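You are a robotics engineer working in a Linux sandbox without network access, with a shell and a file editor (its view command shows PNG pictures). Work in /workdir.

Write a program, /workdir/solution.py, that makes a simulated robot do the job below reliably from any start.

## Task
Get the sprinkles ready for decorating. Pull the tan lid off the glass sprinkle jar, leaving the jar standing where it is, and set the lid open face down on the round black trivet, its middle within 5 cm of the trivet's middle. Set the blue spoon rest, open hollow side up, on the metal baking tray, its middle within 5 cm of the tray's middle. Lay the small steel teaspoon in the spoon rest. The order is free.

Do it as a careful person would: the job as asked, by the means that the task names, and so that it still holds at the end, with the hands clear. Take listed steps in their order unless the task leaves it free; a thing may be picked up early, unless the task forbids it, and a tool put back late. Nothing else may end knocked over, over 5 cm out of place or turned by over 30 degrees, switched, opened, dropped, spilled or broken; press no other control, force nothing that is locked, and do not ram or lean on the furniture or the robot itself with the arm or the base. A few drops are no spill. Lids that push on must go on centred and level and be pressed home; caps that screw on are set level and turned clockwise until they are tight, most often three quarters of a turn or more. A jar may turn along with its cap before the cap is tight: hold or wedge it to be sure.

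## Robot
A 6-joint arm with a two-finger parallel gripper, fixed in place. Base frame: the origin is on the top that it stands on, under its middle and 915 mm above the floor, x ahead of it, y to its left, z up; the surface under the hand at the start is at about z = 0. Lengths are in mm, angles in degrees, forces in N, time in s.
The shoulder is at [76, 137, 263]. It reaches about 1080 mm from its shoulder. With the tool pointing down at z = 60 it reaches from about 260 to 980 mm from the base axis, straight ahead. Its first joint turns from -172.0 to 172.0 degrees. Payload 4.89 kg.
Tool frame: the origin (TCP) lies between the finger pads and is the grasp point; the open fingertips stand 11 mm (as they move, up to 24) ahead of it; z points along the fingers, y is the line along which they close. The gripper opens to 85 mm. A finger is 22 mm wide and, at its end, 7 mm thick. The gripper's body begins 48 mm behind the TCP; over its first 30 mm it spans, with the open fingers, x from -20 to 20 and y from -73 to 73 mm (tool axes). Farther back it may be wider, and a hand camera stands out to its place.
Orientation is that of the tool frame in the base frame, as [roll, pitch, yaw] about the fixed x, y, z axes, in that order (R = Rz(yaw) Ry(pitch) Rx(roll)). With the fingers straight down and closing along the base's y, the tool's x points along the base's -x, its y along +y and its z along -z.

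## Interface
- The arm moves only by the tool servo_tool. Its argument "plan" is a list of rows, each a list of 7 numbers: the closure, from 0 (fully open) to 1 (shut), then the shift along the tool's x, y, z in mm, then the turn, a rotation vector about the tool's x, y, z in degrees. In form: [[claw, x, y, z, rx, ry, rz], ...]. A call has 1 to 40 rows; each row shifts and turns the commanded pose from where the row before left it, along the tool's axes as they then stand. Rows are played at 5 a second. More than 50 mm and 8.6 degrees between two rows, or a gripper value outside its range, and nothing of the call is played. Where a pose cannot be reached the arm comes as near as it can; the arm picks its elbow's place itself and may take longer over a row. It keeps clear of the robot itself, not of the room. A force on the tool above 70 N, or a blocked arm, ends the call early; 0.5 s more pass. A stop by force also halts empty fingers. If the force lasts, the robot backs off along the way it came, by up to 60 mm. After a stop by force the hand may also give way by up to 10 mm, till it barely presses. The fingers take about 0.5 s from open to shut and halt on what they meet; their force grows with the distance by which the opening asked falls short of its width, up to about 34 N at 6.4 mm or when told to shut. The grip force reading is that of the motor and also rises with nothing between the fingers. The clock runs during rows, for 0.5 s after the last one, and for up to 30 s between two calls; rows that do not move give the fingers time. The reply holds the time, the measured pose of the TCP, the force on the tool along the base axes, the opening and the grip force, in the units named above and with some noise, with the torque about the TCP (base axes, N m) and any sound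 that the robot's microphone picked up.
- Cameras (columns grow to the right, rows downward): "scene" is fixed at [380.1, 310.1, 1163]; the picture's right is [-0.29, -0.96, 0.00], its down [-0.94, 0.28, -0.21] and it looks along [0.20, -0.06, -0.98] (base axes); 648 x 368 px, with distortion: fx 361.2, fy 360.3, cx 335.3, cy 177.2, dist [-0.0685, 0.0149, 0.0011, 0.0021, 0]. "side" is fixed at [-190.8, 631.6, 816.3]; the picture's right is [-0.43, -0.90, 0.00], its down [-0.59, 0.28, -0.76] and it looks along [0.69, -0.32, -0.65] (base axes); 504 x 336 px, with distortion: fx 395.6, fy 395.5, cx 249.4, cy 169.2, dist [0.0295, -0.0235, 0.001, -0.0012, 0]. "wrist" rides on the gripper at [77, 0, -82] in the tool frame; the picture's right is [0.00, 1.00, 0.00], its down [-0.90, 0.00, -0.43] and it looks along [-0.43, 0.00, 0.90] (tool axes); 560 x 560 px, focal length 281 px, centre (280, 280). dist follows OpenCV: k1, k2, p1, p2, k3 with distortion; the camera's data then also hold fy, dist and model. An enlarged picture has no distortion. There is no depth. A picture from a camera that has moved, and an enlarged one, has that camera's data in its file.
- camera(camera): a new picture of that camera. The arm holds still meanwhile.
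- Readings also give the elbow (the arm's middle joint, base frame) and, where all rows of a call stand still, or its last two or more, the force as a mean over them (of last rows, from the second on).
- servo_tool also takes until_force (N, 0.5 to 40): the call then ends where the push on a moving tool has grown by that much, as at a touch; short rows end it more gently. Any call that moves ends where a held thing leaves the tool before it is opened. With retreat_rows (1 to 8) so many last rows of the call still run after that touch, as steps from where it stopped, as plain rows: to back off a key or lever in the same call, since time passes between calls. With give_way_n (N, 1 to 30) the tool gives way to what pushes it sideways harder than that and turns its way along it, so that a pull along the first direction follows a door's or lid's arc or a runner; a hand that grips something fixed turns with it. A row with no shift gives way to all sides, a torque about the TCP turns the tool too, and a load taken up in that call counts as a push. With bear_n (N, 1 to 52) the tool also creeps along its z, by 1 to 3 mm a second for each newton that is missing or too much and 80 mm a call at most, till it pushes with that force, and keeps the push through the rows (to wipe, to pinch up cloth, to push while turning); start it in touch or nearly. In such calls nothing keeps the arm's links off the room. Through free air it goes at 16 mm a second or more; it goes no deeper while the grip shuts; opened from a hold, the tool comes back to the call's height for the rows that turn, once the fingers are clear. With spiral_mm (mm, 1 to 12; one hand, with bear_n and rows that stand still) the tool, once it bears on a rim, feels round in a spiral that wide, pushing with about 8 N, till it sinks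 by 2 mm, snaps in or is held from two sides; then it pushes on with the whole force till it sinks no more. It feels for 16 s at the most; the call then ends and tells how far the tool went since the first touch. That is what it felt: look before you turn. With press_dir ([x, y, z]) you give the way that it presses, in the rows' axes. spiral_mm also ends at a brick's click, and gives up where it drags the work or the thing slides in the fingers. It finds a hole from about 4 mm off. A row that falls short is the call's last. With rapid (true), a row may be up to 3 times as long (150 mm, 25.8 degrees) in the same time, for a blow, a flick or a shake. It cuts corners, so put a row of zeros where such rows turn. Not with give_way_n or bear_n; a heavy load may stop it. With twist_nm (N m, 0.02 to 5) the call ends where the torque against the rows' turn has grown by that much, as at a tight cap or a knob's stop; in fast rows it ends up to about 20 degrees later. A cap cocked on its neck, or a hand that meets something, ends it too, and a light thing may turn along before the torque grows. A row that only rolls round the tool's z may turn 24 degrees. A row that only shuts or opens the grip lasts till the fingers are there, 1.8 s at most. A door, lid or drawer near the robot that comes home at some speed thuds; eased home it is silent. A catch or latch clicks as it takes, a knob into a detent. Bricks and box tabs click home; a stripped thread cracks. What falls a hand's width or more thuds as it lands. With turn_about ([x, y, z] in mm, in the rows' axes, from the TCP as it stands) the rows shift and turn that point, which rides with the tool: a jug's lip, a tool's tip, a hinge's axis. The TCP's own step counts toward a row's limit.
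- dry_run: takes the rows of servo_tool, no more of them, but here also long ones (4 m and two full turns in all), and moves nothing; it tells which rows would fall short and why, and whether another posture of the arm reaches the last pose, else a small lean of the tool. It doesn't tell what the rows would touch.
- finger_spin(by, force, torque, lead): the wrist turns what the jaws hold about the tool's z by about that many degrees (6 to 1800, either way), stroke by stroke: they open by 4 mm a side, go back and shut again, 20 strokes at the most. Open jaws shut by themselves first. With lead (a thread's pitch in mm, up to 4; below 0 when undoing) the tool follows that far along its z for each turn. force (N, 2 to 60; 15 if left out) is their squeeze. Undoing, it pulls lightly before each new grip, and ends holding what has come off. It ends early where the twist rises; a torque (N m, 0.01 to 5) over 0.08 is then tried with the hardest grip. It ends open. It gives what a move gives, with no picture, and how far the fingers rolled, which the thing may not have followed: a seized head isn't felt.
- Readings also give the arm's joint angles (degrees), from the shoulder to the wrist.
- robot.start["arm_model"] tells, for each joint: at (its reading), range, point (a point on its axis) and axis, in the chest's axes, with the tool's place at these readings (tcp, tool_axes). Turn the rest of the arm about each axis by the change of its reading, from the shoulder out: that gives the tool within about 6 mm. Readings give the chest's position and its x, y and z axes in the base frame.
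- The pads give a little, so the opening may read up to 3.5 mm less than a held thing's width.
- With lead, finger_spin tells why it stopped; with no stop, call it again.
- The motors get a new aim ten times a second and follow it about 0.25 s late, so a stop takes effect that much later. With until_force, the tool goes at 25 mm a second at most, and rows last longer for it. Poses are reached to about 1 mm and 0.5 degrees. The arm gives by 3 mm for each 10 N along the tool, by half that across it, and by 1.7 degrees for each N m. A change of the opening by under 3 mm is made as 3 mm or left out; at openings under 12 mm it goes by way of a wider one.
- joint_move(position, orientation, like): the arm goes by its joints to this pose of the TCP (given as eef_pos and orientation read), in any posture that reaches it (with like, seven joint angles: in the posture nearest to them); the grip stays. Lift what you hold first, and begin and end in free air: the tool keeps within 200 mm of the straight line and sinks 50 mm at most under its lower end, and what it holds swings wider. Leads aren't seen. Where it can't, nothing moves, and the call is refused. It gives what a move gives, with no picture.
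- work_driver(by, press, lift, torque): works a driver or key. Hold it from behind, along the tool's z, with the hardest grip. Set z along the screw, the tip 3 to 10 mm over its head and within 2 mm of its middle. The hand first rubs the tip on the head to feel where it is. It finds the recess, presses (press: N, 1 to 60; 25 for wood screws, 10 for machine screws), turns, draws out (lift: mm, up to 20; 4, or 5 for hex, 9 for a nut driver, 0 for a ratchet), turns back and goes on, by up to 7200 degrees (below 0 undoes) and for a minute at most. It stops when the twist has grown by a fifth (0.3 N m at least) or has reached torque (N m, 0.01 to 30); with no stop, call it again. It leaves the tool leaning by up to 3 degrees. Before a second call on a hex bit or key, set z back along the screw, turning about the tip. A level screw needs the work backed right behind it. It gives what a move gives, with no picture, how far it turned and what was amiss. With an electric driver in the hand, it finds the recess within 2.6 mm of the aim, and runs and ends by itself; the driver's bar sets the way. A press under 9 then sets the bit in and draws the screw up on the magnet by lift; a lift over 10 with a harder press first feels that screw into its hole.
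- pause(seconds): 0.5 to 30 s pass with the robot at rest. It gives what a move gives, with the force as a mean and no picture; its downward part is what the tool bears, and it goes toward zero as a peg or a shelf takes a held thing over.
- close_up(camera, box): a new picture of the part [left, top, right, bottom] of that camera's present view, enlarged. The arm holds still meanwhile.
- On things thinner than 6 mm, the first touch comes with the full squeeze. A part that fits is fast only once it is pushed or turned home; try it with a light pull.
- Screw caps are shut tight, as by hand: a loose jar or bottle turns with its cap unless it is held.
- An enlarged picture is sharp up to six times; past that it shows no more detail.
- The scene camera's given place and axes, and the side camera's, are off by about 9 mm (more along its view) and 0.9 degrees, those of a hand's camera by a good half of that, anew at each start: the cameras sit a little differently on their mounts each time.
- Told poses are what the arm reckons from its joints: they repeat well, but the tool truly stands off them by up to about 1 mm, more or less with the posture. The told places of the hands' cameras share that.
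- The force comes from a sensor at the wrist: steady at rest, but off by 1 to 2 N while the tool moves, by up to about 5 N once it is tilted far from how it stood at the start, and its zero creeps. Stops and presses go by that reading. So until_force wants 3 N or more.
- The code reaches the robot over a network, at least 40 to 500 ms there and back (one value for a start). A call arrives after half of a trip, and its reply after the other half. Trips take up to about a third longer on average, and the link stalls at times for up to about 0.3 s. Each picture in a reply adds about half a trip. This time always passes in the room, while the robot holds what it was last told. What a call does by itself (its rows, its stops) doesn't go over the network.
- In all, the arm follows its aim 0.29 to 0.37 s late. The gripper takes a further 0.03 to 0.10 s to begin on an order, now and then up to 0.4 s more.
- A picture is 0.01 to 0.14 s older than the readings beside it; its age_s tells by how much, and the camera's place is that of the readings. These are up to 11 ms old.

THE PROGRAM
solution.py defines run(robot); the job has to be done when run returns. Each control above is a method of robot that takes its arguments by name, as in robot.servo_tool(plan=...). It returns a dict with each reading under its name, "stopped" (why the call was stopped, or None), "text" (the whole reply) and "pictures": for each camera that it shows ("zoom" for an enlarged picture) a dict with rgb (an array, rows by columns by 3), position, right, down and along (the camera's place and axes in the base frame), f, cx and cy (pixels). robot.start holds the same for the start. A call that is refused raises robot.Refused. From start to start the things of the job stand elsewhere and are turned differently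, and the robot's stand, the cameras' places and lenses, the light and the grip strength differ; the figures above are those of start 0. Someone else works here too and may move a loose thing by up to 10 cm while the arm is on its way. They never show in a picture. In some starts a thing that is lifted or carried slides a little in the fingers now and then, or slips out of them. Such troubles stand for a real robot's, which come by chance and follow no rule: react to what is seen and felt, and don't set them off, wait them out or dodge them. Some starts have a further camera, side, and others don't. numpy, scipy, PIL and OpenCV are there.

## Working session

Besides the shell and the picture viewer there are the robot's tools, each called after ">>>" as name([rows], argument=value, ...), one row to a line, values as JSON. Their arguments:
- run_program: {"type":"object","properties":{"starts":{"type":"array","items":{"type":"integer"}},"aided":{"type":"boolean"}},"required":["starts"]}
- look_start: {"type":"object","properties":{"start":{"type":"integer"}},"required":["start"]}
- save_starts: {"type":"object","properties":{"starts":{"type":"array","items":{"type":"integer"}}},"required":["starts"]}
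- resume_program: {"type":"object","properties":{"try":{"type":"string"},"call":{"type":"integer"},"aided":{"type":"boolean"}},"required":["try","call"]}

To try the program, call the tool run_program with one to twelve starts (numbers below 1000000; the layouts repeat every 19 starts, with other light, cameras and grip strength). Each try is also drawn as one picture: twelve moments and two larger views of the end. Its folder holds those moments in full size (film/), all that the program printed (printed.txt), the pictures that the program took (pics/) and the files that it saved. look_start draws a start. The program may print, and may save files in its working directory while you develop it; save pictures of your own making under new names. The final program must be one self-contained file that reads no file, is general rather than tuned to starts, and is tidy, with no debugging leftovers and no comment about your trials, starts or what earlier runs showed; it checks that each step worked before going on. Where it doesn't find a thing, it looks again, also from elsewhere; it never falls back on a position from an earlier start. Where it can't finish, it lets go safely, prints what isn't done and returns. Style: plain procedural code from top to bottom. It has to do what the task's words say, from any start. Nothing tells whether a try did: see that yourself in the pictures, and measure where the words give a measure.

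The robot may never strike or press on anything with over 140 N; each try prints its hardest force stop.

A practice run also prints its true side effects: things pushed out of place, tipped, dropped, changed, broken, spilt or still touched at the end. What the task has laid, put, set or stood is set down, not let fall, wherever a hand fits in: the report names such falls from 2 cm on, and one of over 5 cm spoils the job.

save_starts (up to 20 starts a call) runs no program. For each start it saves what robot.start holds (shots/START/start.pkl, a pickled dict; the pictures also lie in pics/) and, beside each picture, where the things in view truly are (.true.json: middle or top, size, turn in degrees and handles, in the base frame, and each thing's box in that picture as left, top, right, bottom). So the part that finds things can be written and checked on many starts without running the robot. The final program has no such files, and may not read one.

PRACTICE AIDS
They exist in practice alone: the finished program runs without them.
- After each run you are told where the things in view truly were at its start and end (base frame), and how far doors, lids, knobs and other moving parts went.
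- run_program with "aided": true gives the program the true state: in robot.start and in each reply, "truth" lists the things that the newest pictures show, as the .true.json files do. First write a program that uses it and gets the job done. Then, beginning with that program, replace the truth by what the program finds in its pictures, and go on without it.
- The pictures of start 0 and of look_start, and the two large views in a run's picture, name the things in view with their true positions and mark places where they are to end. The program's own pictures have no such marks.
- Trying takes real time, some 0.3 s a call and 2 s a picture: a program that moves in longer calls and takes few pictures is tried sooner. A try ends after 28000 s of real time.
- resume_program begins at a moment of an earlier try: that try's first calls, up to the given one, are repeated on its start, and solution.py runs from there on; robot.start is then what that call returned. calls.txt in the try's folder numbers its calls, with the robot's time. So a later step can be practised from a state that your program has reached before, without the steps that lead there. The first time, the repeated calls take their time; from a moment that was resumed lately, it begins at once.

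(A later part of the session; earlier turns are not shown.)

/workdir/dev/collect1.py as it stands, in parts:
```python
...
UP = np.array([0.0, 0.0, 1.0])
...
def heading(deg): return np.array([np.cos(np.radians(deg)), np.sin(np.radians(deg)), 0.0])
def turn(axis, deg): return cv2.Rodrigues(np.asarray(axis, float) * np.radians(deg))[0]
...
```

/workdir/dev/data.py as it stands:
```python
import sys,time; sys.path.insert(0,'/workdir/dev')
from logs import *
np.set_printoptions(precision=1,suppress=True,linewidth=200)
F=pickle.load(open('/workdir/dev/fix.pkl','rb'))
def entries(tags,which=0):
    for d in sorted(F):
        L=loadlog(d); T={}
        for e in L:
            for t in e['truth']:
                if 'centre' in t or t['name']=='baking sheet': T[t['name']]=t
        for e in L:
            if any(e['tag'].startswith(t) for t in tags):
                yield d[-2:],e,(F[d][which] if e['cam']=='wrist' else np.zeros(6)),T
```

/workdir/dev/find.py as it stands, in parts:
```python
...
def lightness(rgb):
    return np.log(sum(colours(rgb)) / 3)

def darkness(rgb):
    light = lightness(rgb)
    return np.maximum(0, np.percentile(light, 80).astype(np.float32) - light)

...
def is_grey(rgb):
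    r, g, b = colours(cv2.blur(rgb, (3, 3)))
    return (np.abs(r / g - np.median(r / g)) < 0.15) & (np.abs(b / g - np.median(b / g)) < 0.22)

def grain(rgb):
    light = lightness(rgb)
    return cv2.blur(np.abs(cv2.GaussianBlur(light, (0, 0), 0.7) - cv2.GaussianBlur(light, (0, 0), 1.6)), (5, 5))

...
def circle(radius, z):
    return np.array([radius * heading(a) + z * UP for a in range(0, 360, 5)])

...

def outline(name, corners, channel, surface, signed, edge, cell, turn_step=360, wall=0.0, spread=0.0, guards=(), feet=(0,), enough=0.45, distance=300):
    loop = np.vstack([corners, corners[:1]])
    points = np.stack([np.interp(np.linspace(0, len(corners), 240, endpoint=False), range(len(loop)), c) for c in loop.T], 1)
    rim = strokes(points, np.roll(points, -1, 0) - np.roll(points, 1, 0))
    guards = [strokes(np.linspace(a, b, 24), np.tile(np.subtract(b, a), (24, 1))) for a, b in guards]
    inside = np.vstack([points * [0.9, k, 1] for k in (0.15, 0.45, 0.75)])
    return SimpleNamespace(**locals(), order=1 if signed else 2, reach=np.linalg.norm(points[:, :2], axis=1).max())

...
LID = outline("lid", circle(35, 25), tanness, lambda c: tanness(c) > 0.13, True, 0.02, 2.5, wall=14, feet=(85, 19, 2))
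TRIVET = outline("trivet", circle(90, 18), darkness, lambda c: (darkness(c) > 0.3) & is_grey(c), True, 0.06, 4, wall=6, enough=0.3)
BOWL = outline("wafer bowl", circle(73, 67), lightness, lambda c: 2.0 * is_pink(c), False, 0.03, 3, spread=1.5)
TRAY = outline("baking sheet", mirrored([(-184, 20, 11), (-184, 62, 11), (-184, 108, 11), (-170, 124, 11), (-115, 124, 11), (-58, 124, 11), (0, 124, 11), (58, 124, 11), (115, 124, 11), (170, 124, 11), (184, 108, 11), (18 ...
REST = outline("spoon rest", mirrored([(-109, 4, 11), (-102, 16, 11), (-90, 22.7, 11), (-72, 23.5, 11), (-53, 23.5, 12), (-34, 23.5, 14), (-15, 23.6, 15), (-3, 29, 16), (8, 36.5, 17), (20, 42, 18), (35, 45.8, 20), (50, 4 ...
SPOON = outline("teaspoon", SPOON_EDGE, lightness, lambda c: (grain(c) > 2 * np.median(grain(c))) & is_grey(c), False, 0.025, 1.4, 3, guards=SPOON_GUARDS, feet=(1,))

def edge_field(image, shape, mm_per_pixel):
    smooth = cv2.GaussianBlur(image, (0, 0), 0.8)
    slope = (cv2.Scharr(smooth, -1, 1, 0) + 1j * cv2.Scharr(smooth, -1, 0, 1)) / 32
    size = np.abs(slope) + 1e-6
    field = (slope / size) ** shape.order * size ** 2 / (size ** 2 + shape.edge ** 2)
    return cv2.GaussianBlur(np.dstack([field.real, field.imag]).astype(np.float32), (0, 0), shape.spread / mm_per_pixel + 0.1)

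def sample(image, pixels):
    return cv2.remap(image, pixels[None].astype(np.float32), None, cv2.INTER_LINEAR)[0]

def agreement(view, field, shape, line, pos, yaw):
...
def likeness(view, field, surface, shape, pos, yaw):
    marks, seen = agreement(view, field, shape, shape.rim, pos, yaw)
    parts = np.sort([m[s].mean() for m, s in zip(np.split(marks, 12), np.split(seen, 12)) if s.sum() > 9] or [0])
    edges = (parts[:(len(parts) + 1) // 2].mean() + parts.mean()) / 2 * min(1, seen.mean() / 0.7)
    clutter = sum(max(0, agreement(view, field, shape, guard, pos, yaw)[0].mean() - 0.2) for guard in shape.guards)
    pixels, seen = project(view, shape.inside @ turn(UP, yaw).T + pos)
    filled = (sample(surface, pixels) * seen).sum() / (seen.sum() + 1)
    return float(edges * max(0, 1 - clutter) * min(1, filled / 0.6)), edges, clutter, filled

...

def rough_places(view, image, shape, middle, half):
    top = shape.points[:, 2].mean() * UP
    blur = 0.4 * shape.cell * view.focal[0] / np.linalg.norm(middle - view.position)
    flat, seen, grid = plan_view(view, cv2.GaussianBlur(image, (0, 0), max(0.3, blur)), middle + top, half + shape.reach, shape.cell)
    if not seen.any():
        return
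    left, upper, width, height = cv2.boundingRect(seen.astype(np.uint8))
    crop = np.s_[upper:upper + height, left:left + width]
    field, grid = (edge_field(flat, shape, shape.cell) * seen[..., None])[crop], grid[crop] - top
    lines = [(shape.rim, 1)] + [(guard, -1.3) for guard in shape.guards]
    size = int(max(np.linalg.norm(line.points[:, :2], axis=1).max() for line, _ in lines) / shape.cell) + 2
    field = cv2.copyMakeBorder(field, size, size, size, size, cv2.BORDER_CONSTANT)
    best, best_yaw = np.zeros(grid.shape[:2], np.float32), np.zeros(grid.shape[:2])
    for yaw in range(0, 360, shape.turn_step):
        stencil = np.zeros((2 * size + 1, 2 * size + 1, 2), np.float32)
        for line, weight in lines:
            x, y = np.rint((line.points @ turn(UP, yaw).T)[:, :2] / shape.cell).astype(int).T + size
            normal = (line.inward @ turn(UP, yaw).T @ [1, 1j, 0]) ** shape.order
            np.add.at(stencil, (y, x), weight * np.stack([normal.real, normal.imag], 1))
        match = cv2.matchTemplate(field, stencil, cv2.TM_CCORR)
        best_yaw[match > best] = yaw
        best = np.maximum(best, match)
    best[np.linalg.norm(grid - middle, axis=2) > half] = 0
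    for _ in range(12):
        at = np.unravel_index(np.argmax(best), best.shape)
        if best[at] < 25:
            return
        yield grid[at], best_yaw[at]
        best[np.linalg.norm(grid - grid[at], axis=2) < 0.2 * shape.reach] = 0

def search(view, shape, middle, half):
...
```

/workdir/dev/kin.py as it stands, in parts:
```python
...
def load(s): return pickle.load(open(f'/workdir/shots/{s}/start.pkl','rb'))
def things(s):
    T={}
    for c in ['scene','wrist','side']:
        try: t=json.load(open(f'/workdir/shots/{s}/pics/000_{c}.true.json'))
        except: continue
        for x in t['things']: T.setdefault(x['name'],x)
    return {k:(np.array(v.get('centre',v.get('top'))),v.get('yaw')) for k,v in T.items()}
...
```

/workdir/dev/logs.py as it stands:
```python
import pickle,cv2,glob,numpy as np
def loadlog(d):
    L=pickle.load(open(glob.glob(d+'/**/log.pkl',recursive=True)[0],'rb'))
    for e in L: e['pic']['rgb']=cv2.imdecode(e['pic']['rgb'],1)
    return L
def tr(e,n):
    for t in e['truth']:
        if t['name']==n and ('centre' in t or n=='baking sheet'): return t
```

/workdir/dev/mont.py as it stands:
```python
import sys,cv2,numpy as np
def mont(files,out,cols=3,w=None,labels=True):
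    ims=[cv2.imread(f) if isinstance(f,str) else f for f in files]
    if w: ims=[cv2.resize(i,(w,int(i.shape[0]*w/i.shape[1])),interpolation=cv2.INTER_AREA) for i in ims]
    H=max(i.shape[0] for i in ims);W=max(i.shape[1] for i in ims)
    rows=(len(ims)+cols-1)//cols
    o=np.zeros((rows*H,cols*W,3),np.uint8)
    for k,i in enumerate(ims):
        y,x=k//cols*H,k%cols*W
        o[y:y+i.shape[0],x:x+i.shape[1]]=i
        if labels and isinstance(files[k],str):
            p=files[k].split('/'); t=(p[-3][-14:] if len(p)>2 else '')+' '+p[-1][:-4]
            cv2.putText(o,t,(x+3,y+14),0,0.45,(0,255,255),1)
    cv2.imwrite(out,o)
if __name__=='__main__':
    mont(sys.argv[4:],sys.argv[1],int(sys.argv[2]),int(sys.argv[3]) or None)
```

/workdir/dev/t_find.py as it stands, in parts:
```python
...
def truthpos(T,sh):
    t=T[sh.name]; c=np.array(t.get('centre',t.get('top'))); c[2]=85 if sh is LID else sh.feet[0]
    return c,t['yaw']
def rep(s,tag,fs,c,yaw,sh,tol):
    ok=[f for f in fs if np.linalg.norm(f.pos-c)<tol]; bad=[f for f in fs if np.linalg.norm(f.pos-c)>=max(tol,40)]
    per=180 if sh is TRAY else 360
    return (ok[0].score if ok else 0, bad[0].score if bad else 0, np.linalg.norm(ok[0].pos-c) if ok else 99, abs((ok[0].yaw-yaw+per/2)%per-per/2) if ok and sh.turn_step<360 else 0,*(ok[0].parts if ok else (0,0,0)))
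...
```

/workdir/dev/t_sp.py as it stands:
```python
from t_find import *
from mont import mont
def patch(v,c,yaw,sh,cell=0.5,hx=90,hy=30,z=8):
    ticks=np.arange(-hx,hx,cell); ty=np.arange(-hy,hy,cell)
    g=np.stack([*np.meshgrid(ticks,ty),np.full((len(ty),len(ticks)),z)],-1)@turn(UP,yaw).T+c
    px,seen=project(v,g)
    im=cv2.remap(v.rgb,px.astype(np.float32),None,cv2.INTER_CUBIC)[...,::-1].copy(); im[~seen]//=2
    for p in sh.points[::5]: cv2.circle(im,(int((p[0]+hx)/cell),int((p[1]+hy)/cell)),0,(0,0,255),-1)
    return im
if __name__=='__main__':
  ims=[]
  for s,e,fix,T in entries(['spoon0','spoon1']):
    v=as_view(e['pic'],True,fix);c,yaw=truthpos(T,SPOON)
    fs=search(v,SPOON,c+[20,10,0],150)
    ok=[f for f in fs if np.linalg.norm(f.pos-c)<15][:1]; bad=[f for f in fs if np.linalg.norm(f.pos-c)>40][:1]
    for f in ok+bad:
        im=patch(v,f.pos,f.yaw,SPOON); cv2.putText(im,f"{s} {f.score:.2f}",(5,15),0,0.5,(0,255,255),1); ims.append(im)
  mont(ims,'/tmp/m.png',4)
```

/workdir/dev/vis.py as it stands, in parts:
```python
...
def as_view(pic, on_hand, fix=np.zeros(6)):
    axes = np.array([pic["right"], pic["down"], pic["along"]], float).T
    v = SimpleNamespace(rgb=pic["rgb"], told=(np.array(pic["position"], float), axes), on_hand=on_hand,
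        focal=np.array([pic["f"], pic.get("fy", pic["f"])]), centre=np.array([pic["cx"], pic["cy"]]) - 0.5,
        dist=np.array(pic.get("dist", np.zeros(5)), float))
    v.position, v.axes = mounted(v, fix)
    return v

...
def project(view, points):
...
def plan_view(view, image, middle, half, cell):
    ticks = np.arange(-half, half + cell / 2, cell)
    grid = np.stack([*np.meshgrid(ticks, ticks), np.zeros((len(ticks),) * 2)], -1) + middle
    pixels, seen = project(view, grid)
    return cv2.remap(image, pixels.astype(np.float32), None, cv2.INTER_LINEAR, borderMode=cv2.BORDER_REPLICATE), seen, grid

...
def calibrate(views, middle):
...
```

```bash
cd /workdir/dev; cat t_cal.py | head -40; cat > addfix.py <<'E'
import sys,glob,pickle; from logs import *; from vis import *
F={}
for d in sorted(glob.glob('/workdir/runs/013_*')):
    L=loadlog(d); c=[t for e in L for t in e['truth'] if t['name']=='lid'][0]['centre']
    mid=540*heading(np.degrees(np.arctan2(c[1],c[0])))
    r=calibrate([as_view(e['pic'],True) for e in L if e['tag'].startswith('cal')],mid)
    print(d,r); F[d]=(r[0],)
pickle.dump(F,open('fix13.pkl','wb'))
E
python3 addfix.py; sed -i "s#^F=pickle.*#import os\nF=pickle.load(open('/workdir/dev/'+os.environ.get('FIX','fix')+'.pkl','rb'))#" data.py
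cat > t_z.py <<'E'
from t_sp import *
ims=[]
for s,e,fix,T in entries(['zspoon','spoon1']):
    v=as_view(e['pic'],True,fix);c,yaw=truthpos(T,SPOON)
    im=patch(v,c,yaw,SPOON,cell=0.3,hy=25); cv2.putText(im,f"{s} {e['tag']} {np.linalg.norm(c-v.position)/v.focal[0]:.2f}",(5,15),0,0.5,(0,255,255),1); ims.append(im)
mont(ims,'/tmp/m.png',3)
E
FIX=fix13 python3 t_z.py
```

```text
import sys,time; sys.path.insert(0,'/workdir/dev')
from vis import *; from logs import *
np.set_printoptions(precision=2,suppress=True,linewidth=200)
F={}
for d in sorted(glob.glob('/workdir/runs/01[01]_*')):
    L=loadlog(d); c=np.array(tr(L[3],'lid')['centre']); P=540*heading(np.degrees(np.arctan2(c[1],c[0])))
    V=[as_view(e['pic'],True) for e in L[:12]]
    t=time.time();a=calibrate(V[:3],P);t=time.time()-t
    b=calibrate([V[i] for i in (0,1,2,3,5,7,8,11)],P+[100,0,0])
    print(d[-7:],*a,round(t,1));print('       ',b[0],b[2:])
    F[d]=(a[0],b[0])
pickle.dump(F,open('/workdir/dev/fix.pkl','wb'))
/workdir/runs/013_start20 (array([ 5.47167975,  1.21374916, -2.96040054, -0.68312271,  0.16082962,
       -0.2961863 ]), [337, 161, 160], 616, np.float64(0.17287215689395907))
/workdir/runs/013_start21 (array([ 2.51346883,  7.73160197,  0.66649231,  0.52621116,  0.14616932,
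       -0.47526533]), [449, 413, 423], 1255, np.float64(0.255051742083765))
/workdir/runs/013_start23 (array([ 2.31753873,  1.80836191, 11.05813958, -0.07562025, -0.56087125,
        0.37698186]), [520, 377, 354], 1198, np.float64(0.2549336102962343))
/workdir/runs/013_start24 (array([ 2.85091743,  0.87870607, -2.33086217, -0.51491973, -0.44846544,
        0.01537047]), [640, 491, 522], 1633, np.float64(0.270850283865542))
/workdir/runs/013_start25 (array([-1.87311329, -0.93755447,  5.00955712, -0.47389109, -0.61498772,
        0.31624329]), [388, 303, 373], 1036, np.float64(0.2094800245634616))
/workdir/runs/013_start27 (array([ 1.61648696,  1.31960959, -5.41125629, -0.32163708,  0.05634208,
       -0.14026677]), [510, 479, 511], 1477, np.float64(0.23962044833263008))
/workdir/runs/013_start33 (array([-2.302948  , -2.79770263, -9.93727151,  0.16452381, -0.15997657,
        0.08026717]), [379, 320, 360], 1013, np.float64(0.3671907921032016))
/workdir/runs/013_start34 (array([-6.41142379, -1.25078943,  4.29803552, -0.07635933,  0.47050546,
        0.26178119]), [691, 405, 323], 1396, np.float64(0.2079211592408683))
/workdir/runs/013_start36 (array([ 0.50150871,  5.19970995, -6.25491261, -0.15709775, -0.49428379,
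       -0.14052086]), [389, 269, 286], 914, np.float64(0.14894288461021432))
/workdir/runs/013_start37 (array([ 2.35882371,  0.35101807,  9.39378966,  0.25513462,  0.19841917,
       -0.11069528]), [462, 350, 398], 1177, np.float64(0.2301689771805684))
```

View /tmp/m.png

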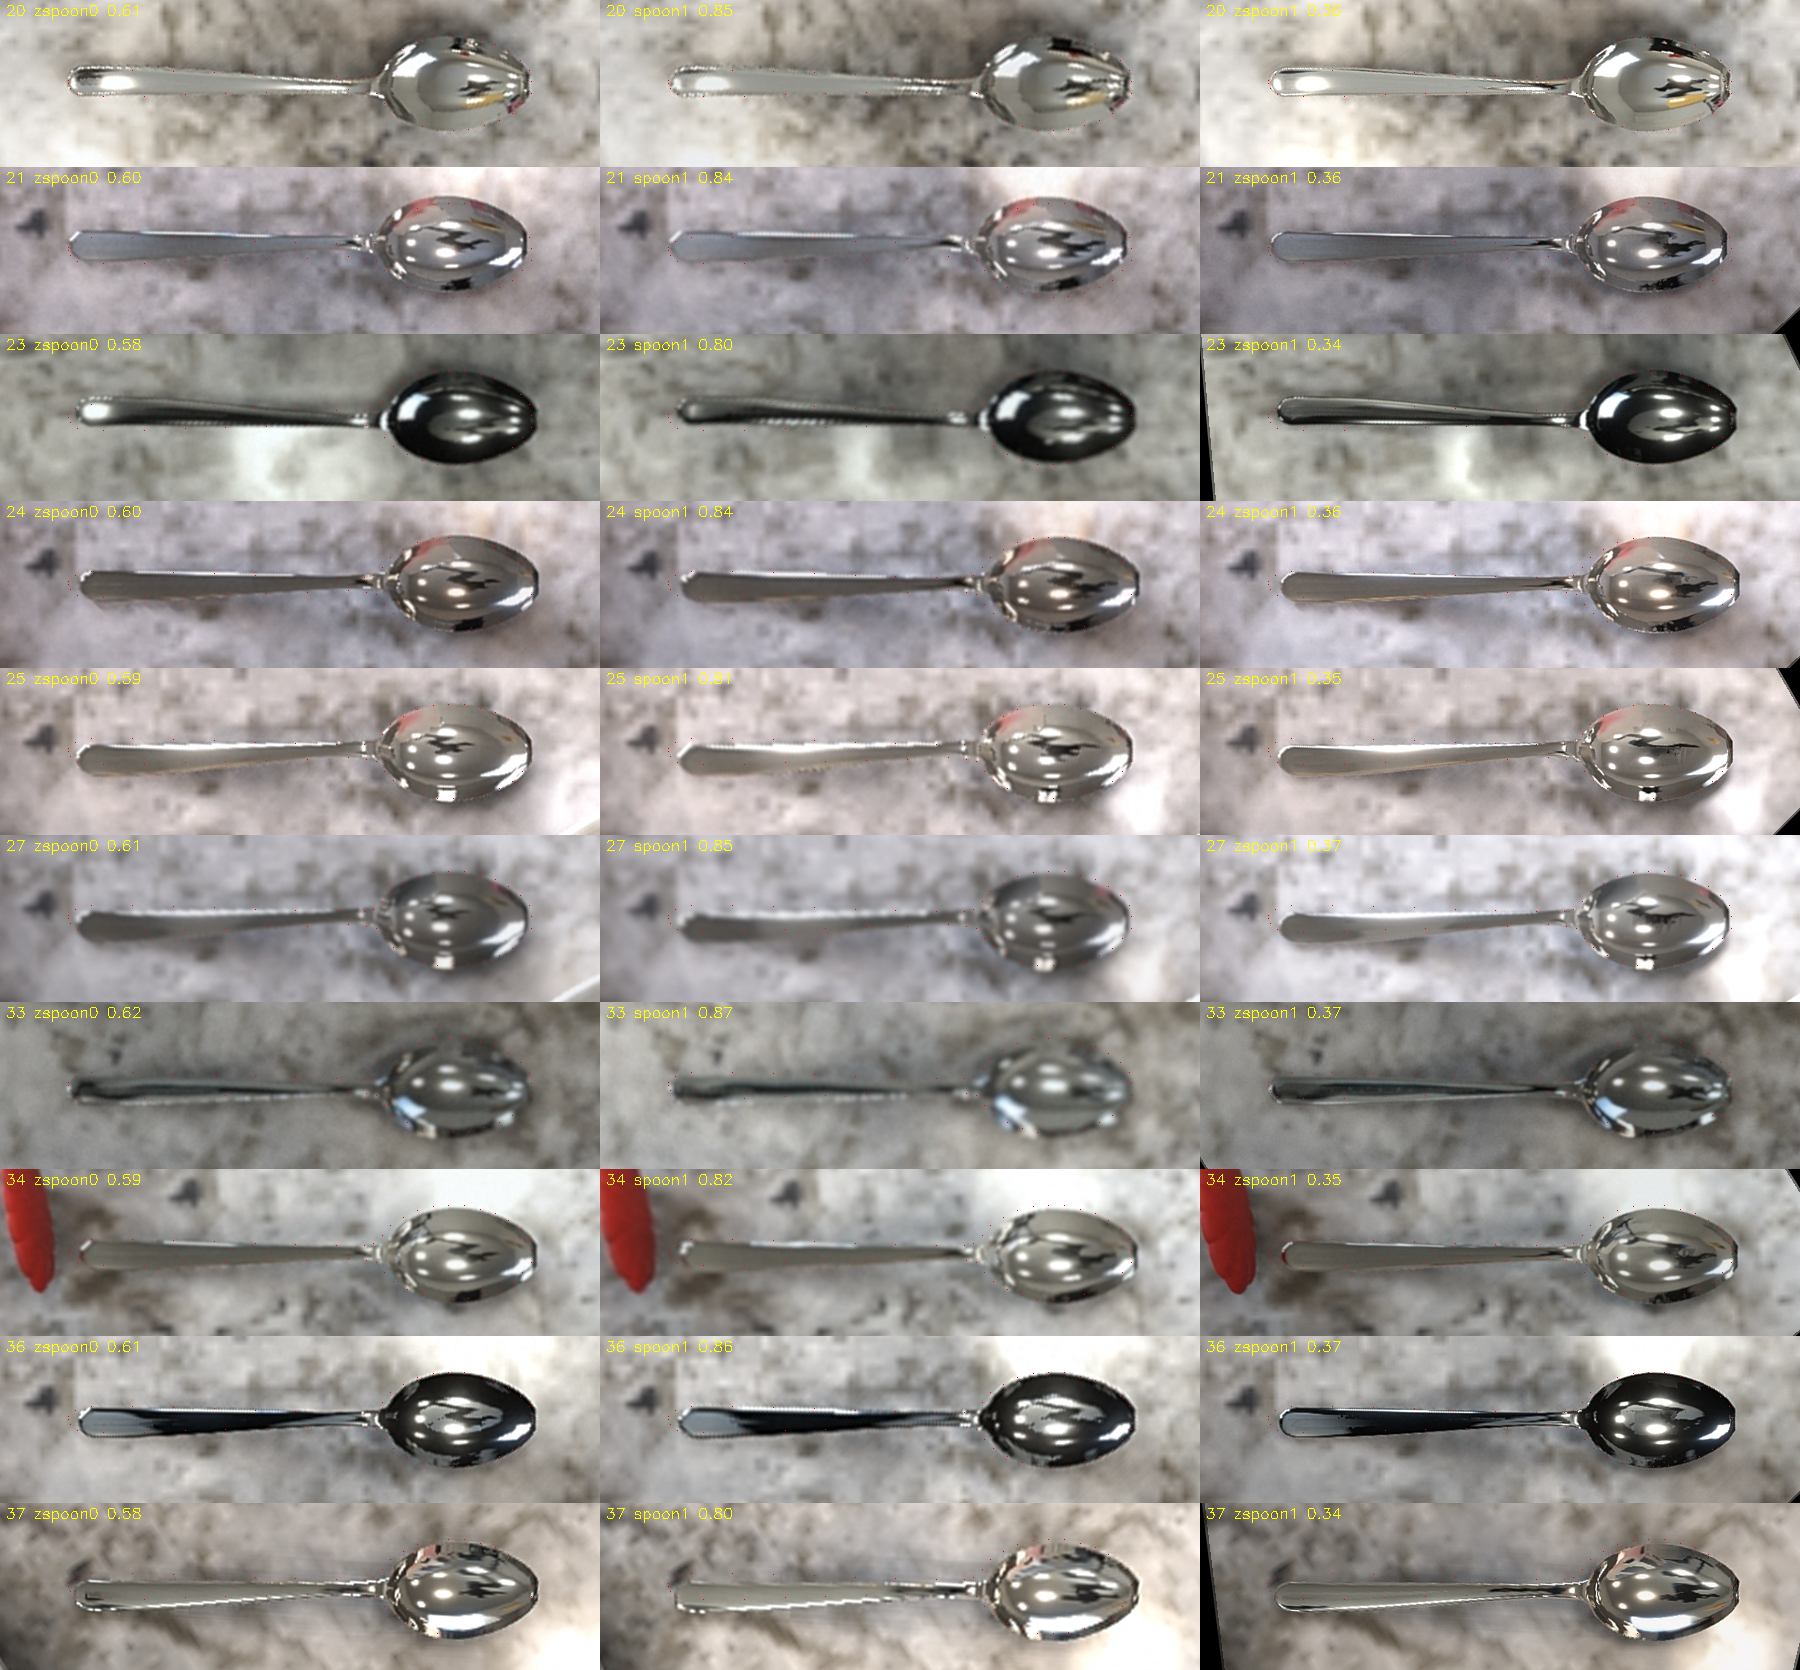

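```bash
cd /workdir/dev; python3 - <<'E'
s=open('find.py').read()
a=s.index("def edge_field"); b=s.index("def sample")
s=s[:a]+'''def edge_field(image, shape, mm_per_pixel):
    smooth = cv2.GaussianBlur(image, (0, 0), 0.7)
    slope = (cv2.Scharr(smooth, -1, 1, 0) + 1j * cv2.Scharr(smooth, -1, 0, 1)) / 32
    size = np.abs(slope) + 1e-6
    field = (slope / size) ** shape.order * size ** 2
    field = cv2.GaussianBlur(np.dstack([field.real, field.imag, size ** 2]).astype(np.float32), (0, 0), shape.spread / mm_per_pixel + 0.3)
    faint = shape.edge or K[0] * np.median(size[size > 1e-5])
    return field[..., :2] / (field[..., 2:] + np.float32(faint) ** 2)

'''+s[b:]
s=s.replace("def darkness",'''K=[2.0,1.5]
def fine_detail(rgb):
    light = lightness(rgb)
    return light - cv2.GaussianBlur(light, (0, 0), K[1])

def darkness''')
s=s.replace('''SPOON_EDGE, lightness, lambda c: (grain(c) > 2 * np.median(grain(c))) & is_grey(c), False, 0.025, 1.4, 3, guards''','''SPOON_EDGE, fine_detail, lambda c: (grain(c) > 1.5 * np.median(grain(c))) & is_grey(c), False, None, 1.4, 3, spread=0.6, guards''')
s=s.replace('''    flat, seen, grid = plan_view(view, cv2.GaussianBlur(image, (0, 0), max(0.3, blur)), middle + top, half + shape.reach, shape.cell)
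''','''    flat, seen, grid = plan_view(view, cv2.GaussianBlur(field, (0, 0), max(0.3, blur)), middle + top, half + shape.reach, shape.cell)
''').replace("def rough_places(view, image,","def rough_places(view, field,").replace("rough_places(view, image,","rough_places(view, field,")
s=s.replace('''    field, grid = (edge_field(flat, shape, shape.cell) * seen[..., None])[crop], grid[crop] - top
''','''    flat, seen, grid = flat[crop], seen[crop], grid[crop]
    # Edge directions are carried over from the picture to the plan.
    pixels = project(view, grid)[0] @ [1, 1j]
    south, east = np.gradient(pixels)
    normal = np.sqrt(flat @ [1, 1j]) if shape.order == 2 else flat @ [1, 1j]
    normal = (normal * east.conj()).real + 1j * (normal * south.conj()).real
    turned = (normal / (np.abs(normal) + 1e-9)) ** shape.order * np.linalg.norm(flat, axis=2) * seen
    field, grid = np.dstack([turned.real, turned.imag]).astype(np.float32), grid - top
''')
open('find.py','w').write(s)
E
cat > t_z2.py <<'E'
from t_find import *
import find
E=list(entries(['zspoon','spoon1']))
for k0,k1,sp in [(2,1.5,.6),(3,1.5,.6),(2,3,.6),(1.5,1.5,.4)]:
  find.K[:]=k0,k1; SPOON.spread=sp
  for tag in ['zspoon0','spoon1','zspoon1']:
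    R=[];t0=time.time()
    for s,e,fix,T in E:
        if e['tag']!=tag: continue
        v=as_view(e['pic'],True,fix);c,yaw=truthpos(T,SPOON)
        R.append(rep(s,e['tag'],search(v,SPOON,c+[20,10,0],150),c,yaw,SPOON,15))
    R=np.array(R);print(k0,k1,sp,tag,(R[:,0]*100).astype(int),'bad',(R[:,1]*100).astype(int),R[:,2].max().round(1),R[:,3].max().round(1),'fill',R[:,6].min().round(2),round(time.time()-t0))
E
FIX=fix13 timeout 570 python3 t_z2.py
```

```text
2 1.5 0.6 zspoon0 [52 51 66 62 53 47 41 57 74 58] bad [28 18 28 28 26 20 22 24 35 25] 2.6 1.3 fill 0.73 11
2 1.5 0.6 spoon1 [46 43 63 58 47 46 35 58 71 49] bad [37 21 26 25 33 34 25 29 34 26] 2.7 1.3 fill 0.78 11
2 1.5 0.6 zspoon1 [66 61 75 70 60 62 52 66 80 73] bad [40 26 21 37 32 27 18 41 49 42] 2.5 1.2 fill 0.76 8
3 1.5 0.6 zspoon0 [47 46 63 57 48 42 37 51 72 55] bad [26 17 23 26 24 30 22 20 24 24] 2.4 1.0 fill 0.73 11
3 1.5 0.6 spoon1 [43 36 59 52 42 40 31 52 68 45] bad [32 28 21 28 28 28 20 23 30 24] 2.6 1.3 fill 0.78 10
3 1.5 0.6 zspoon1 [64 57 74 67 56 59 47 63 79 71] bad [36 24 16 28 30 26 16 38 42 42] 2.5 1.1 fill 0.76 7
2 3 0.6 zspoon0 [48 46 65 60 44 43 39 52 71 54] bad [29 23 26 27 23 22 18 32 29 24] 2.7 2.5 fill 0.73 10
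2 3 0.6 spoon1 [43 41 61 58 41 42 34 55 68 42] bad [34 41 27 25 39 43 30 31 31 22] 2.6 2.6 fill 0.76 10
2 3 0.6 zspoon1 [63 60 73 69 56 57 54 64 79 69] bad [38 30 49 42 30 35 15 39 49 42] 2.7 0.8 fill 0.76 7
1.5 1.5 0.4 zspoon0 [56 55 69 65 57 50 45 61 74 62] bad [25 20 29 31 28 37 24 26 36 25] 2.7 1.3 fill 0.73 10
1.5 1.5 0.4 spoon1 [49 48 66 62 46 49 36 62 72 46] bad [41 26 28 27 34 37 27 32 33 25] 2.9 2.1 fill 0.8 10
1.5 1.5 0.4 zspoon1 [69 64 78 73 62 64 56 69 82 73] bad [42 27 28 39 25 38 19 42 50 41] 2.8 0.8 fill 0.76 7
```

```bash
cd /workdir/dev; sed -i 's/K=\[2.0,1.5\]/K=[1.5,1.5]/; s/spread=0.6, guards/spread=0.45, guards/' find.py; cat > t_z3.py <<'E'
from t_sp import *
ims=[]
for s,e,fix,T in entries(['zspoon1','spoon1']):
    v=as_view(e['pic'],True,fix);c,yaw=truthpos(T,SPOON)
    f=[f for f in search(v,SPOON,c+[20,10,0],150) if np.linalg.norm(f.pos-c)>40][0]
    im=patch(v,f.pos,f.yaw,SPOON); cv2.putText(im,f"{s} {e['tag']} {f.score:.2f}",(5,15),0,0.5,(0,255,255),1); ims.append(im)
mont(ims,'/tmp/m.png',4)
E
FIX=fix13 python3 t_z3.py;  timeout 400 python3 t_find.py
```

```text
('lid', ['lid0']) 4.7
  ok  [85 68 82 68 85 85 85 80 88 69 85 86] bad [15 13 15 15 14 15 13 15 15 15 15 14]
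  err [1.1 2.5 1.9 0.2 2.2 1.3 0.9 0.9 1.2 0.6 2.  1.8] yaw 0.0
  fill [99 99 99 99 99 99 99 99 99 99 99 99] clut [0 0 0 0 0 0 0 0 0 0 0 0]
('lid', ['lid1']) 4.2
  ok  [77 75 87 79 77 76 87 50 83 50 84 74] bad [12 10 11 12 10 12 10 12 10 12 12 10]
  err [0.7 1.5 0.5 1.7 2.8 0.5 1.1 0.3 0.5 0.8 1.7 1.6] yaw 0.0
  fill [99 99 99 99 99 99 99 99 99 99 99 99] clut [0 0 0 0 0 0 0 0 0 0 0 0]
('teaspoon', ['spoon0']) 17.1
  ok  [38 52 48 70 39 48 48 48 49 44 39 58] bad [45 27 28 34 31 25 27 30 27 23 24 26]
  err [1.  1.9 3.9 1.4 2.8 2.7 0.7 1.3 0.9 0.9 1.6 2.4] yaw 2.2
  fill [87 95 91 99 89 99 93 97 94 98 99 97] clut [0 0 0 0 0 0 0 0 0 0 0 0]
('teaspoon', ['spoon1']) 16.0
  ok  [46 58 62 68 30 54 58 46 52 48 45 61] bad [29 32 33 35 27 26 27 31 25 30 28 46]
  err [0.5 2.4 2.1 0.7 3.6 1.5 0.5 0.3 1.1 0.3 1.1 2.8] yaw 2.7
  fill [88 86 91 98 68 98 84 92 90 92 96 97] clut [0 0 0 0 0 0 0 0 0 0 0 0]
('baking sheet', ['tray']) 9.7
  ok  [78 74 76 77 78 81 76 71 80 70 79 79] bad [31 29 25 36 38 25 37 35 25 37 38 38]
  err [ 9.   8.9  5.9  7.2  6.2  3.7  6.1 10.7  1.5  8.8  4.3  9.2] yaw 1.6
  fill [79 80 79 78 96 99 84 77 99 79 99 78] clut [0 0 0 0 0 0 0 0 0 0 0 0]
('spoon rest', ['rest0']) 4.8
  ok  [84 90 86 84 88 87 77 84 88 67 86 84] bad [24 41 44 24 23 22 16 22 24 21 24 23]
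  err [1.2 0.5 2.  2.  3.1 2.3 1.6 2.4 0.1 1.3 1.8 0.1] yaw 1.2
  fill [99 97 97 97 95 96 97 95 99 99 97 99] clut [0 0 0 0 0 0 0 0 0 0 0 0]
('trivet', ['trivet']) 1.9
  ok  [66 81 89 82 84  0 83 53 79 32 75 83] bad [0 0 0 0 0 0 0 0 0 0 0 0]
  err [ 0.9  1.4  0.7  1.2  1.2 99.   0.3  0.5  1.   2.4  1.1  0.6] yaw 0.0
  fill [99 99 99 98 99  0 99 99 99 99 99 99] clut [0 0 0 0 0 0 0 0 0 0 0 0]
```

View /tmp/m.png

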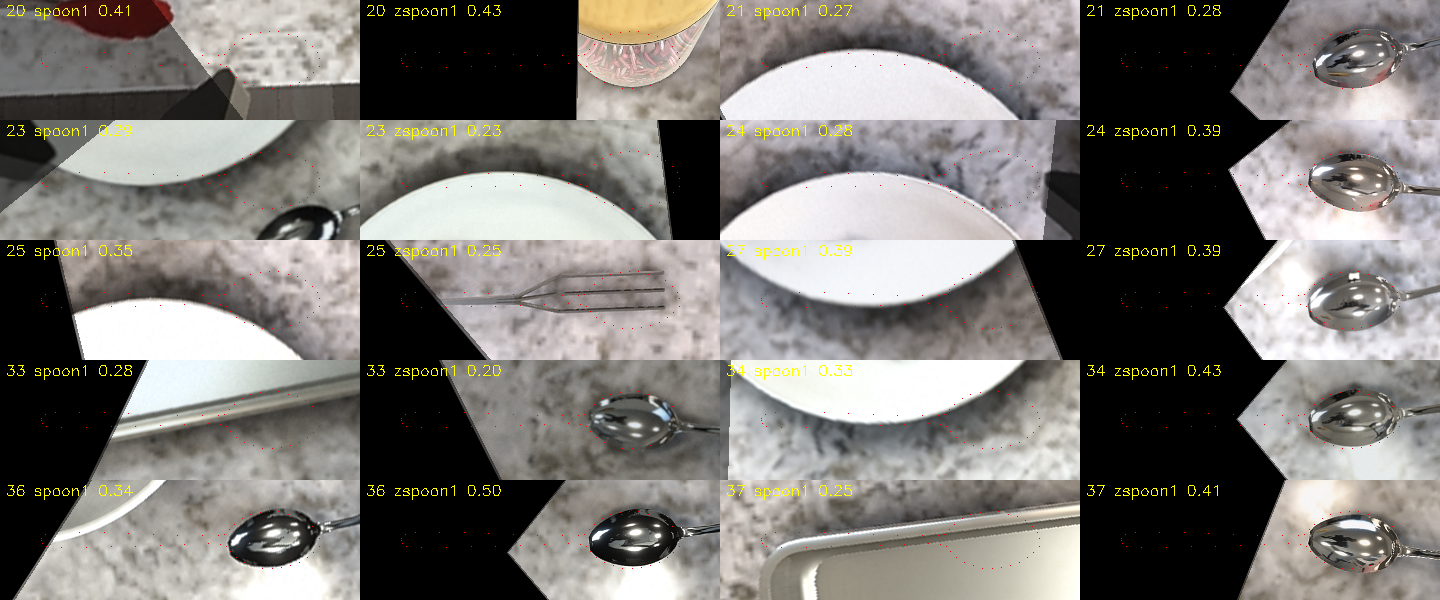

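```bash
cd /workdir/dev; sed -i 's|min(1, seen.mean() / 0.7)|np.clip(2 * seen.mean() / shape.whole - 1, 0, 1)|; s/feet=(0,), enough/feet=(0,), whole=0.65, enough/; s/guards=SPOON_GUARDS,/guards=SPOON_GUARDS, whole=0.95,/' find.py; cat > t_sc.py <<'E'
from t_find import *
from kin import load,things
import sys
sh={'LID':LID,'REST':REST,'TRAY':TRAY,'TRIVET':TRIVET,'BOWL':BOWL}
for n in sys.argv[1:]:
  S=sh[n];R=[];t0=time.time();ss=[]
  for s in list(range(19))+list(range(100,120)):
    T=things(s)
    if S.name not in T: continue
    c=T[S.name][0].copy();c[2]=0
    v=as_view(load(s)['pictures']['scene'],False)
    fs=search(v,S,np.array([300,0,0.]),800)
    ok=[f for f in fs if np.linalg.norm((f.pos-c)[:2])<60]; bad=[f for f in fs if np.linalg.norm((f.pos-c)[:2])>=100]
    R.append((ok[0].score if ok else 0,bad[0].score if bad else 0,np.linalg.norm((ok[0].pos-c)[:2]) if ok else 99));ss.append(s)
  R=np.array(R);print(n,round(time.time()-t0));print(' s  ',np.array(ss));print(' ok ',' '.join('%3d'%x for x in R[:,0]*100));print(' bad',' '.join('%3d'%x for x in R[:,1]*100));print(' err',' '.join('%3d'%x for x in R[:,2]))
E
(timeout 570 python3 t_sc.py LID TRIVET BOWL REST > /tmp/a.txt &  timeout 570 python3 t_sc.py TRAY > /tmp/b.txt; wait); cat /tmp/a.txt /tmp/b.txt
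```

```text
LID 40
 s   [  0   1   2   3   4   5   6   7   8   9  10  11  12  13  14  15  16  17  18 100 101 102 103 104 105 106 107 108 109 110 111 112 113 114 115 116 117 118 119]
 ok   88  88  88  87  79  89  87  88  88  88  89  87  87  89  88  85  87  84  89  89  86  88  90  89  87  88  88  88  90  89  88  81  75  86  88  89  87  87  89
 bad  35  31  29  47  29   0   0  22  33  38  26  33  32   0  32   0  44  28  38  29  30  29  30  27  39  30  41  30   0   0  32  41  32   0  43  42  43   0  29
 err  17  19  15  14   8  21  16   5  25  13   1  38   3  16  10  12  13   8  11  32  16   3  15  16  18  18   1  12   4   4  18   6  58  43  15   9  15  10  11
TRIVET 8
 s   [  0   1   2   3   4   5   6   7   8   9  10  11  12  13  14  15  16  17  18 100 101 102 103 104 105 106 107 108 109 110 111 112 113 114 115 116 117 118 119]
 ok   81  84  85  88  82  79  85  85  87  79  79  76  74  76  83  71  80  79  88  64  84  79  86  67  45  83  69  80  76  31  81  87  82  69  41  83  87  40  84
 bad  33  19  17  16  20  16  24  15  19  25  25  19  29  23  23  18  26  18  22  18  19  15  17  16  15  14  20  32  26  18  23  17  20  21  18  21  24  20  14
 err  16  14  18   6  16  22  14   2  23  15  11  26   6  10  13  19  16  10  15   8  10  16  23  14  17   9   6  11   5   6  15   4   5  19  10   7  18   4  22
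BOWL 1
 s   [  6  13 102 114 118]
 ok   38  80  64  81  49
 bad   0   0   0   3   0
 err  18   9   8  15  10
REST 45
 s   [  0   1   2   3   4   5   6   7   8   9  10  11  12  13  14  15  16  17  18 100 101 102 103 104 105 106 107 108 109 110 111 112 113 114 115 116 117 118 119]
 ok   92  95  94  94  92  95  94  93  95  42  94  91  95  94  94  94  94  93  94  92  31  94  92  95  95  93  94  95  93  94  94  93  93  94  56  94  94  17  88
 bad  28   9  33   0  30  30  31   0  31   0  32  20   0   0  27  28   0  28   0   4   9   0   0   8   0   0   0   9  28   0   9  21   0   8   0   0  32  20  25
 err  15   9  15   7  12  20   8   4  22  14  11  25   3  16  14  17  13   7  10   7  12  14  20  10  14  12   5  12   9   7   9   6   6  20  20   5  14  30  18
TRAY 69
 s   [  0   1   2   3   4   5   6   7   8   9  10  11  12  13  14  15  16  17  18 100 101 102 103 104 105 106 107 108 109 110 111 112 113 114 115 116 117 118 119]
 ok   84  79  82  75  77  82  79  47  84  83  82  81  81  64  84  82  83  79  80  80  76  24  81  87  73  79  81  85  82  81  82  81  63  83  42  84  85  69  79
 bad  45  31  25  15  51  13  33  21  26  23  24  18  26  36  17  25  20  24  28  30  23  42  27  25  45  31  17  35  23  36  32  24  20  31  36  45  19  27  31
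 err  13  11  19   7  12  19  10   2  22  18   4  27   2   8  15  18  13  10   9   5  13  11  20  12  16   7   1  13   6   9  17   4   2  15  18   6  17  13  11
```

```bash
cd /workdir/dev; cat > t_tile.py <<'E'
from t_find import *
for s,e,fix,T in entries(['tile']):
    v=as_view(e['pic'],False);c,yaw=truthpos(T,SPOON)
    if project(v,SPOON.points@turn(UP,yaw).T+c)[1].mean()<1: continue
    t0=time.time();fs=search(v,SPOON,c+[80,50,0],330)
    rank=[i for i,f in enumerate(fs) if np.linalg.norm(f.pos-c)<45]
    print(s,e['tag'],round(np.linalg.norm(c-v.position)/v.focal[0],2),rank[:1],[round(f.score,2) for f in fs[:4]],round(time.time()-t0,1))
E
timeout 570 python3 t_tile.py; grep -h -i "close_up" ../runs/006*/calls.txt | head -3; python3 - <<'E'
import glob,cv2
print({cv2.imread(f).shape for f in glob.glob('/workdir/runs/0*/pics/*zoom*.png')})
E
```

```text
20 tile02 1.1 [0] [0.53, 0.21, 0.21, 0.2] 1.5
24 tile20 1.12 [0] [0.57, 0.36, 0.22, 0.17] 1.8
36 tile12 1.64 [0] [0.72, 0.72, 0.37, 0.32] 1.9
36 tile22 1.7 [0] [0.7, 0.68, 0.39, 0.36] 2.1
19 tile10 1.6 [0] [0.66, 0.65, 0.26, 0.24] 2.2
21 tile20 1.38 [] [0.35, 0.3, 0.29, 0.28] 2.2
23 tile21 1.59 [0] [0.6, 0.36, 0.34, 0.32] 2.6
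25 tile02 1.05 [0] [0.37, 0.28, 0.27, 0.23] 2.3
26 tile10 1.74 [] [0.41, 0.39, 0.34, 0.31] 1.9
28 tile10 1.93 [] [0.31, 0.3, 0.29, 0.27] 2.6
32 tile20 1.05 [0] [0.44, 0.36, 0.31, 0.29] 2.2
33 tile01 1.41 [0] [0.47, 0.35, 0.32, 0.3] 1.9
33 tile11 1.32 [0] [0.48, 0.26, 0.22, 0.21] 1.5
37 tile12 0.94 [0] [0.52, 0.25, 0.23, 0.2] 1.3
{(332, 504, 3), (560, 560, 3), (372, 648, 3)}
```

```bash
cd /workdir/dev; cat > t_tv.py <<'E'
from t_sp import *
ims=[]
for s,e,fix,T in entries(['trivet']):
    if s not in ('32','26','20','33'): continue
    v=as_view(e['pic'],True,fix);c,yaw=truthpos(T,TRIVET)
    im=v.rgb[...,::-1].copy()
    for p in project(v,TRIVET.points+c)[0][::4]: cv2.circle(im,(int(p[0]),int(p[1])),1,(0,0,255),-1)
    ims+=[im,cv2.cvtColor(np.clip(darkness(v.rgb)*200,0,255).astype(np.uint8),8)]
mont(ims,'/tmp/m.png',4,450)
E
python3 t_tv.py; ls ../runs/007_start0/pics ../runs/008_start0/pics ../runs/009_start13/pics
```

```text
../runs/007_start0/pics:
000_scene.json
000_scene.png
000_side.json
000_side.png
000_wrist.json
000_wrist.png

../runs/008_start0/pics:
000_scene.json
000_scene.png
000_side.json
000_side.png
000_wrist.json
000_wrist.png
006_wrist.json
006_wrist.png
008_zoom.json
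008_zoom.png
011_wrist.json
011_wrist.png
012_zoom.json
012_zoom.png
020_wrist.json
020_wrist.png
022_wrist.json
022_wrist.png
027_wrist.json
027_wrist.png
031_wrist.json
031_wrist.png
032_zoom.json
032_zoom.png
037_wrist.json
037_wrist.png
039_zoom.json
039_zoom.png
041_wrist.json
041_wrist.png
044_wrist.json
044_wrist.png
045_zoom.json
045_zoom.png

../runs/009_start13/pics:
037_wrist.json
037_wrist.png
038_wrist.json
038_wrist.png
```

View /tmp/m.png

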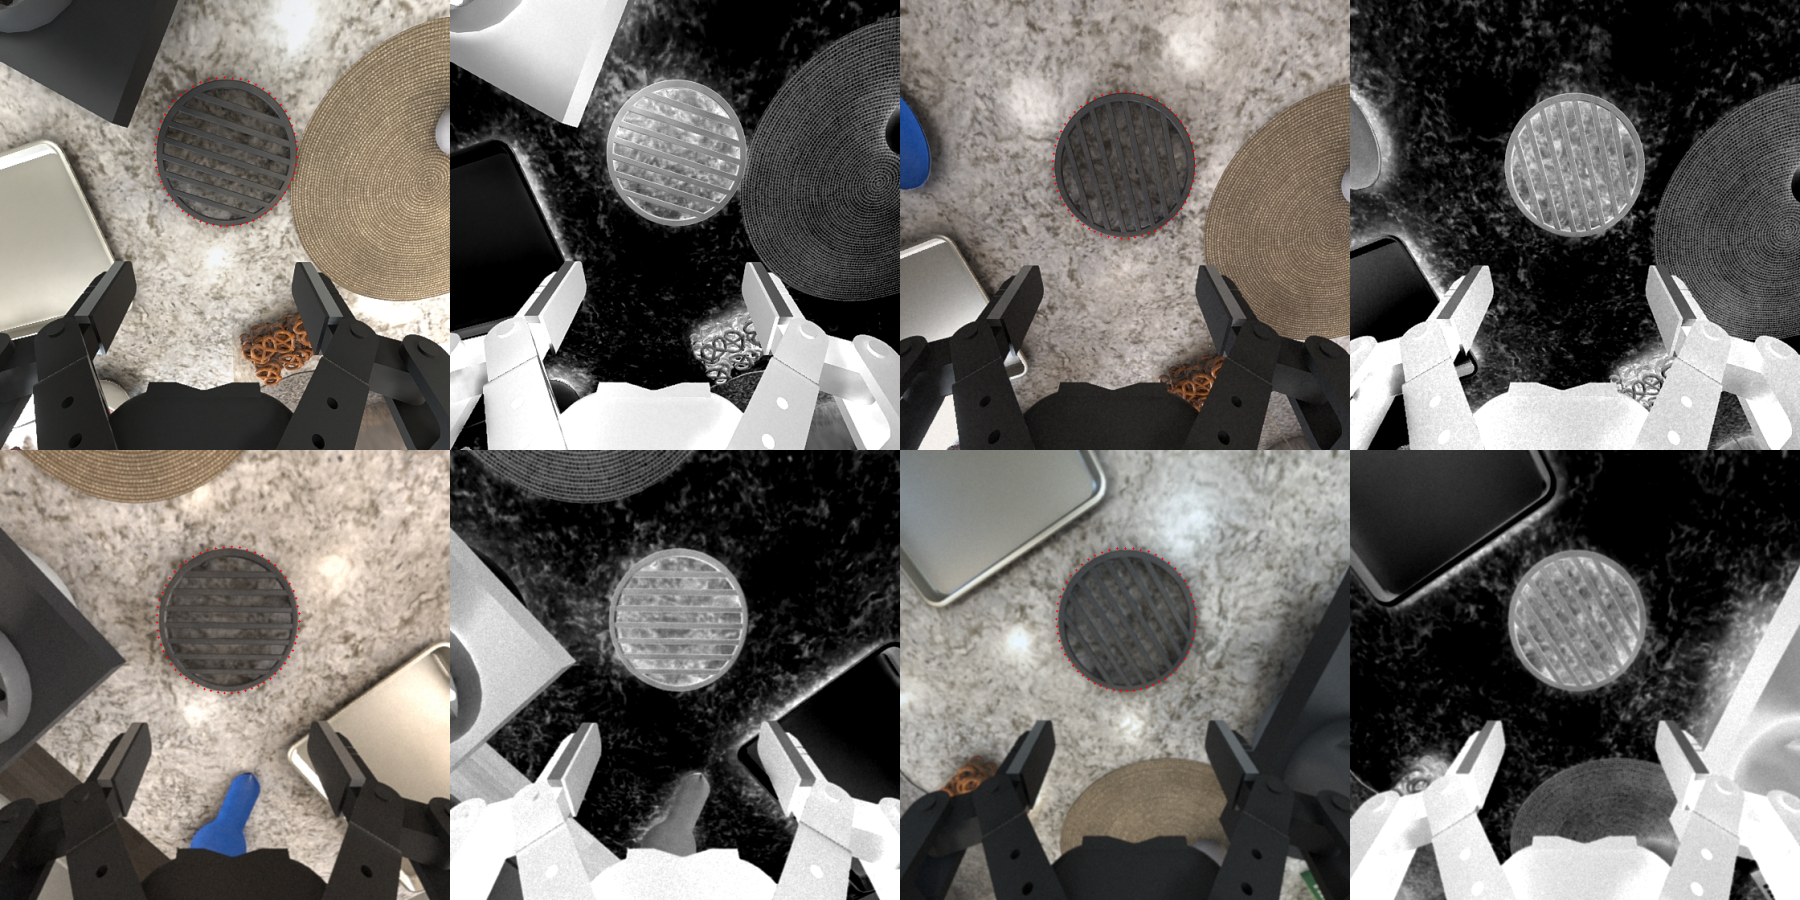

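```bash
cd /workdir; python3 dev/mont.py /tmp/m.png 4 450 runs/008_start0/pics/0{11,20,22,27,37,41,44}_wrist.png runs/008_start0/pics/045_zoom.png runs/009_start13/pics/03{7,8}_wrist.png runs/008_start13/pics/04{1,4}_wrist.png; ls runs/006_start0/pics runs/005_start0/pics
```

```text
runs/005_start0/pics:
000_scene.json
000_scene.png
000_side.json
000_side.png
000_wrist.json
000_wrist.png
009_zoom.json
009_zoom.png
011_zoom.json
011_zoom.png
013_zoom.json
013_zoom.png
015_zoom.json
015_zoom.png
018_zoom.json
018_zoom.png
020_zoom.json
020_zoom.png
022_zoom.json
022_zoom.png
024_zoom.json
024_zoom.png

runs/006_start0/pics:
000_scene.json
000_scene.png
000_side.json
000_side.png
000_wrist.json
000_wrist.png[ WARN:0@0.102] global loadsave.cpp:275 findDecoder imread_('runs/008_start13/pics/041_wrist.png'): can't open/read file: check file path/integrity
[ WARN:0@0.102] global loadsave.cpp:275 findDecoder imread_('runs/008_start13/pics/044_wrist.png'): can't open/read file: check file path/integrity
Traceback (most recent call last):
  File "/workdir/dev/mont.py", line 16, in <module>
    mont(sys.argv[4:],sys.argv[1],int(sys.argv[2]),int(sys.argv[3]) or None)
    ~~~~^^^^^^^^^^^^^^^^^^^^^^^^^^^^^^^^^^^^^^^^^^^^^^^^^^^^^^^^^^^^^^^^^^^^
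  File "/workdir/dev/mont.py", line 4, in mont
    if w: ims=[cv2.resize(i,(w,int(i.shape[0]*w/i.shape[1])),interpolation=cv2.INTER_AREA) for i in ims]
                                   ^^^^^^^
AttributeError: 'NoneType' object has no attribute 'shape'
```

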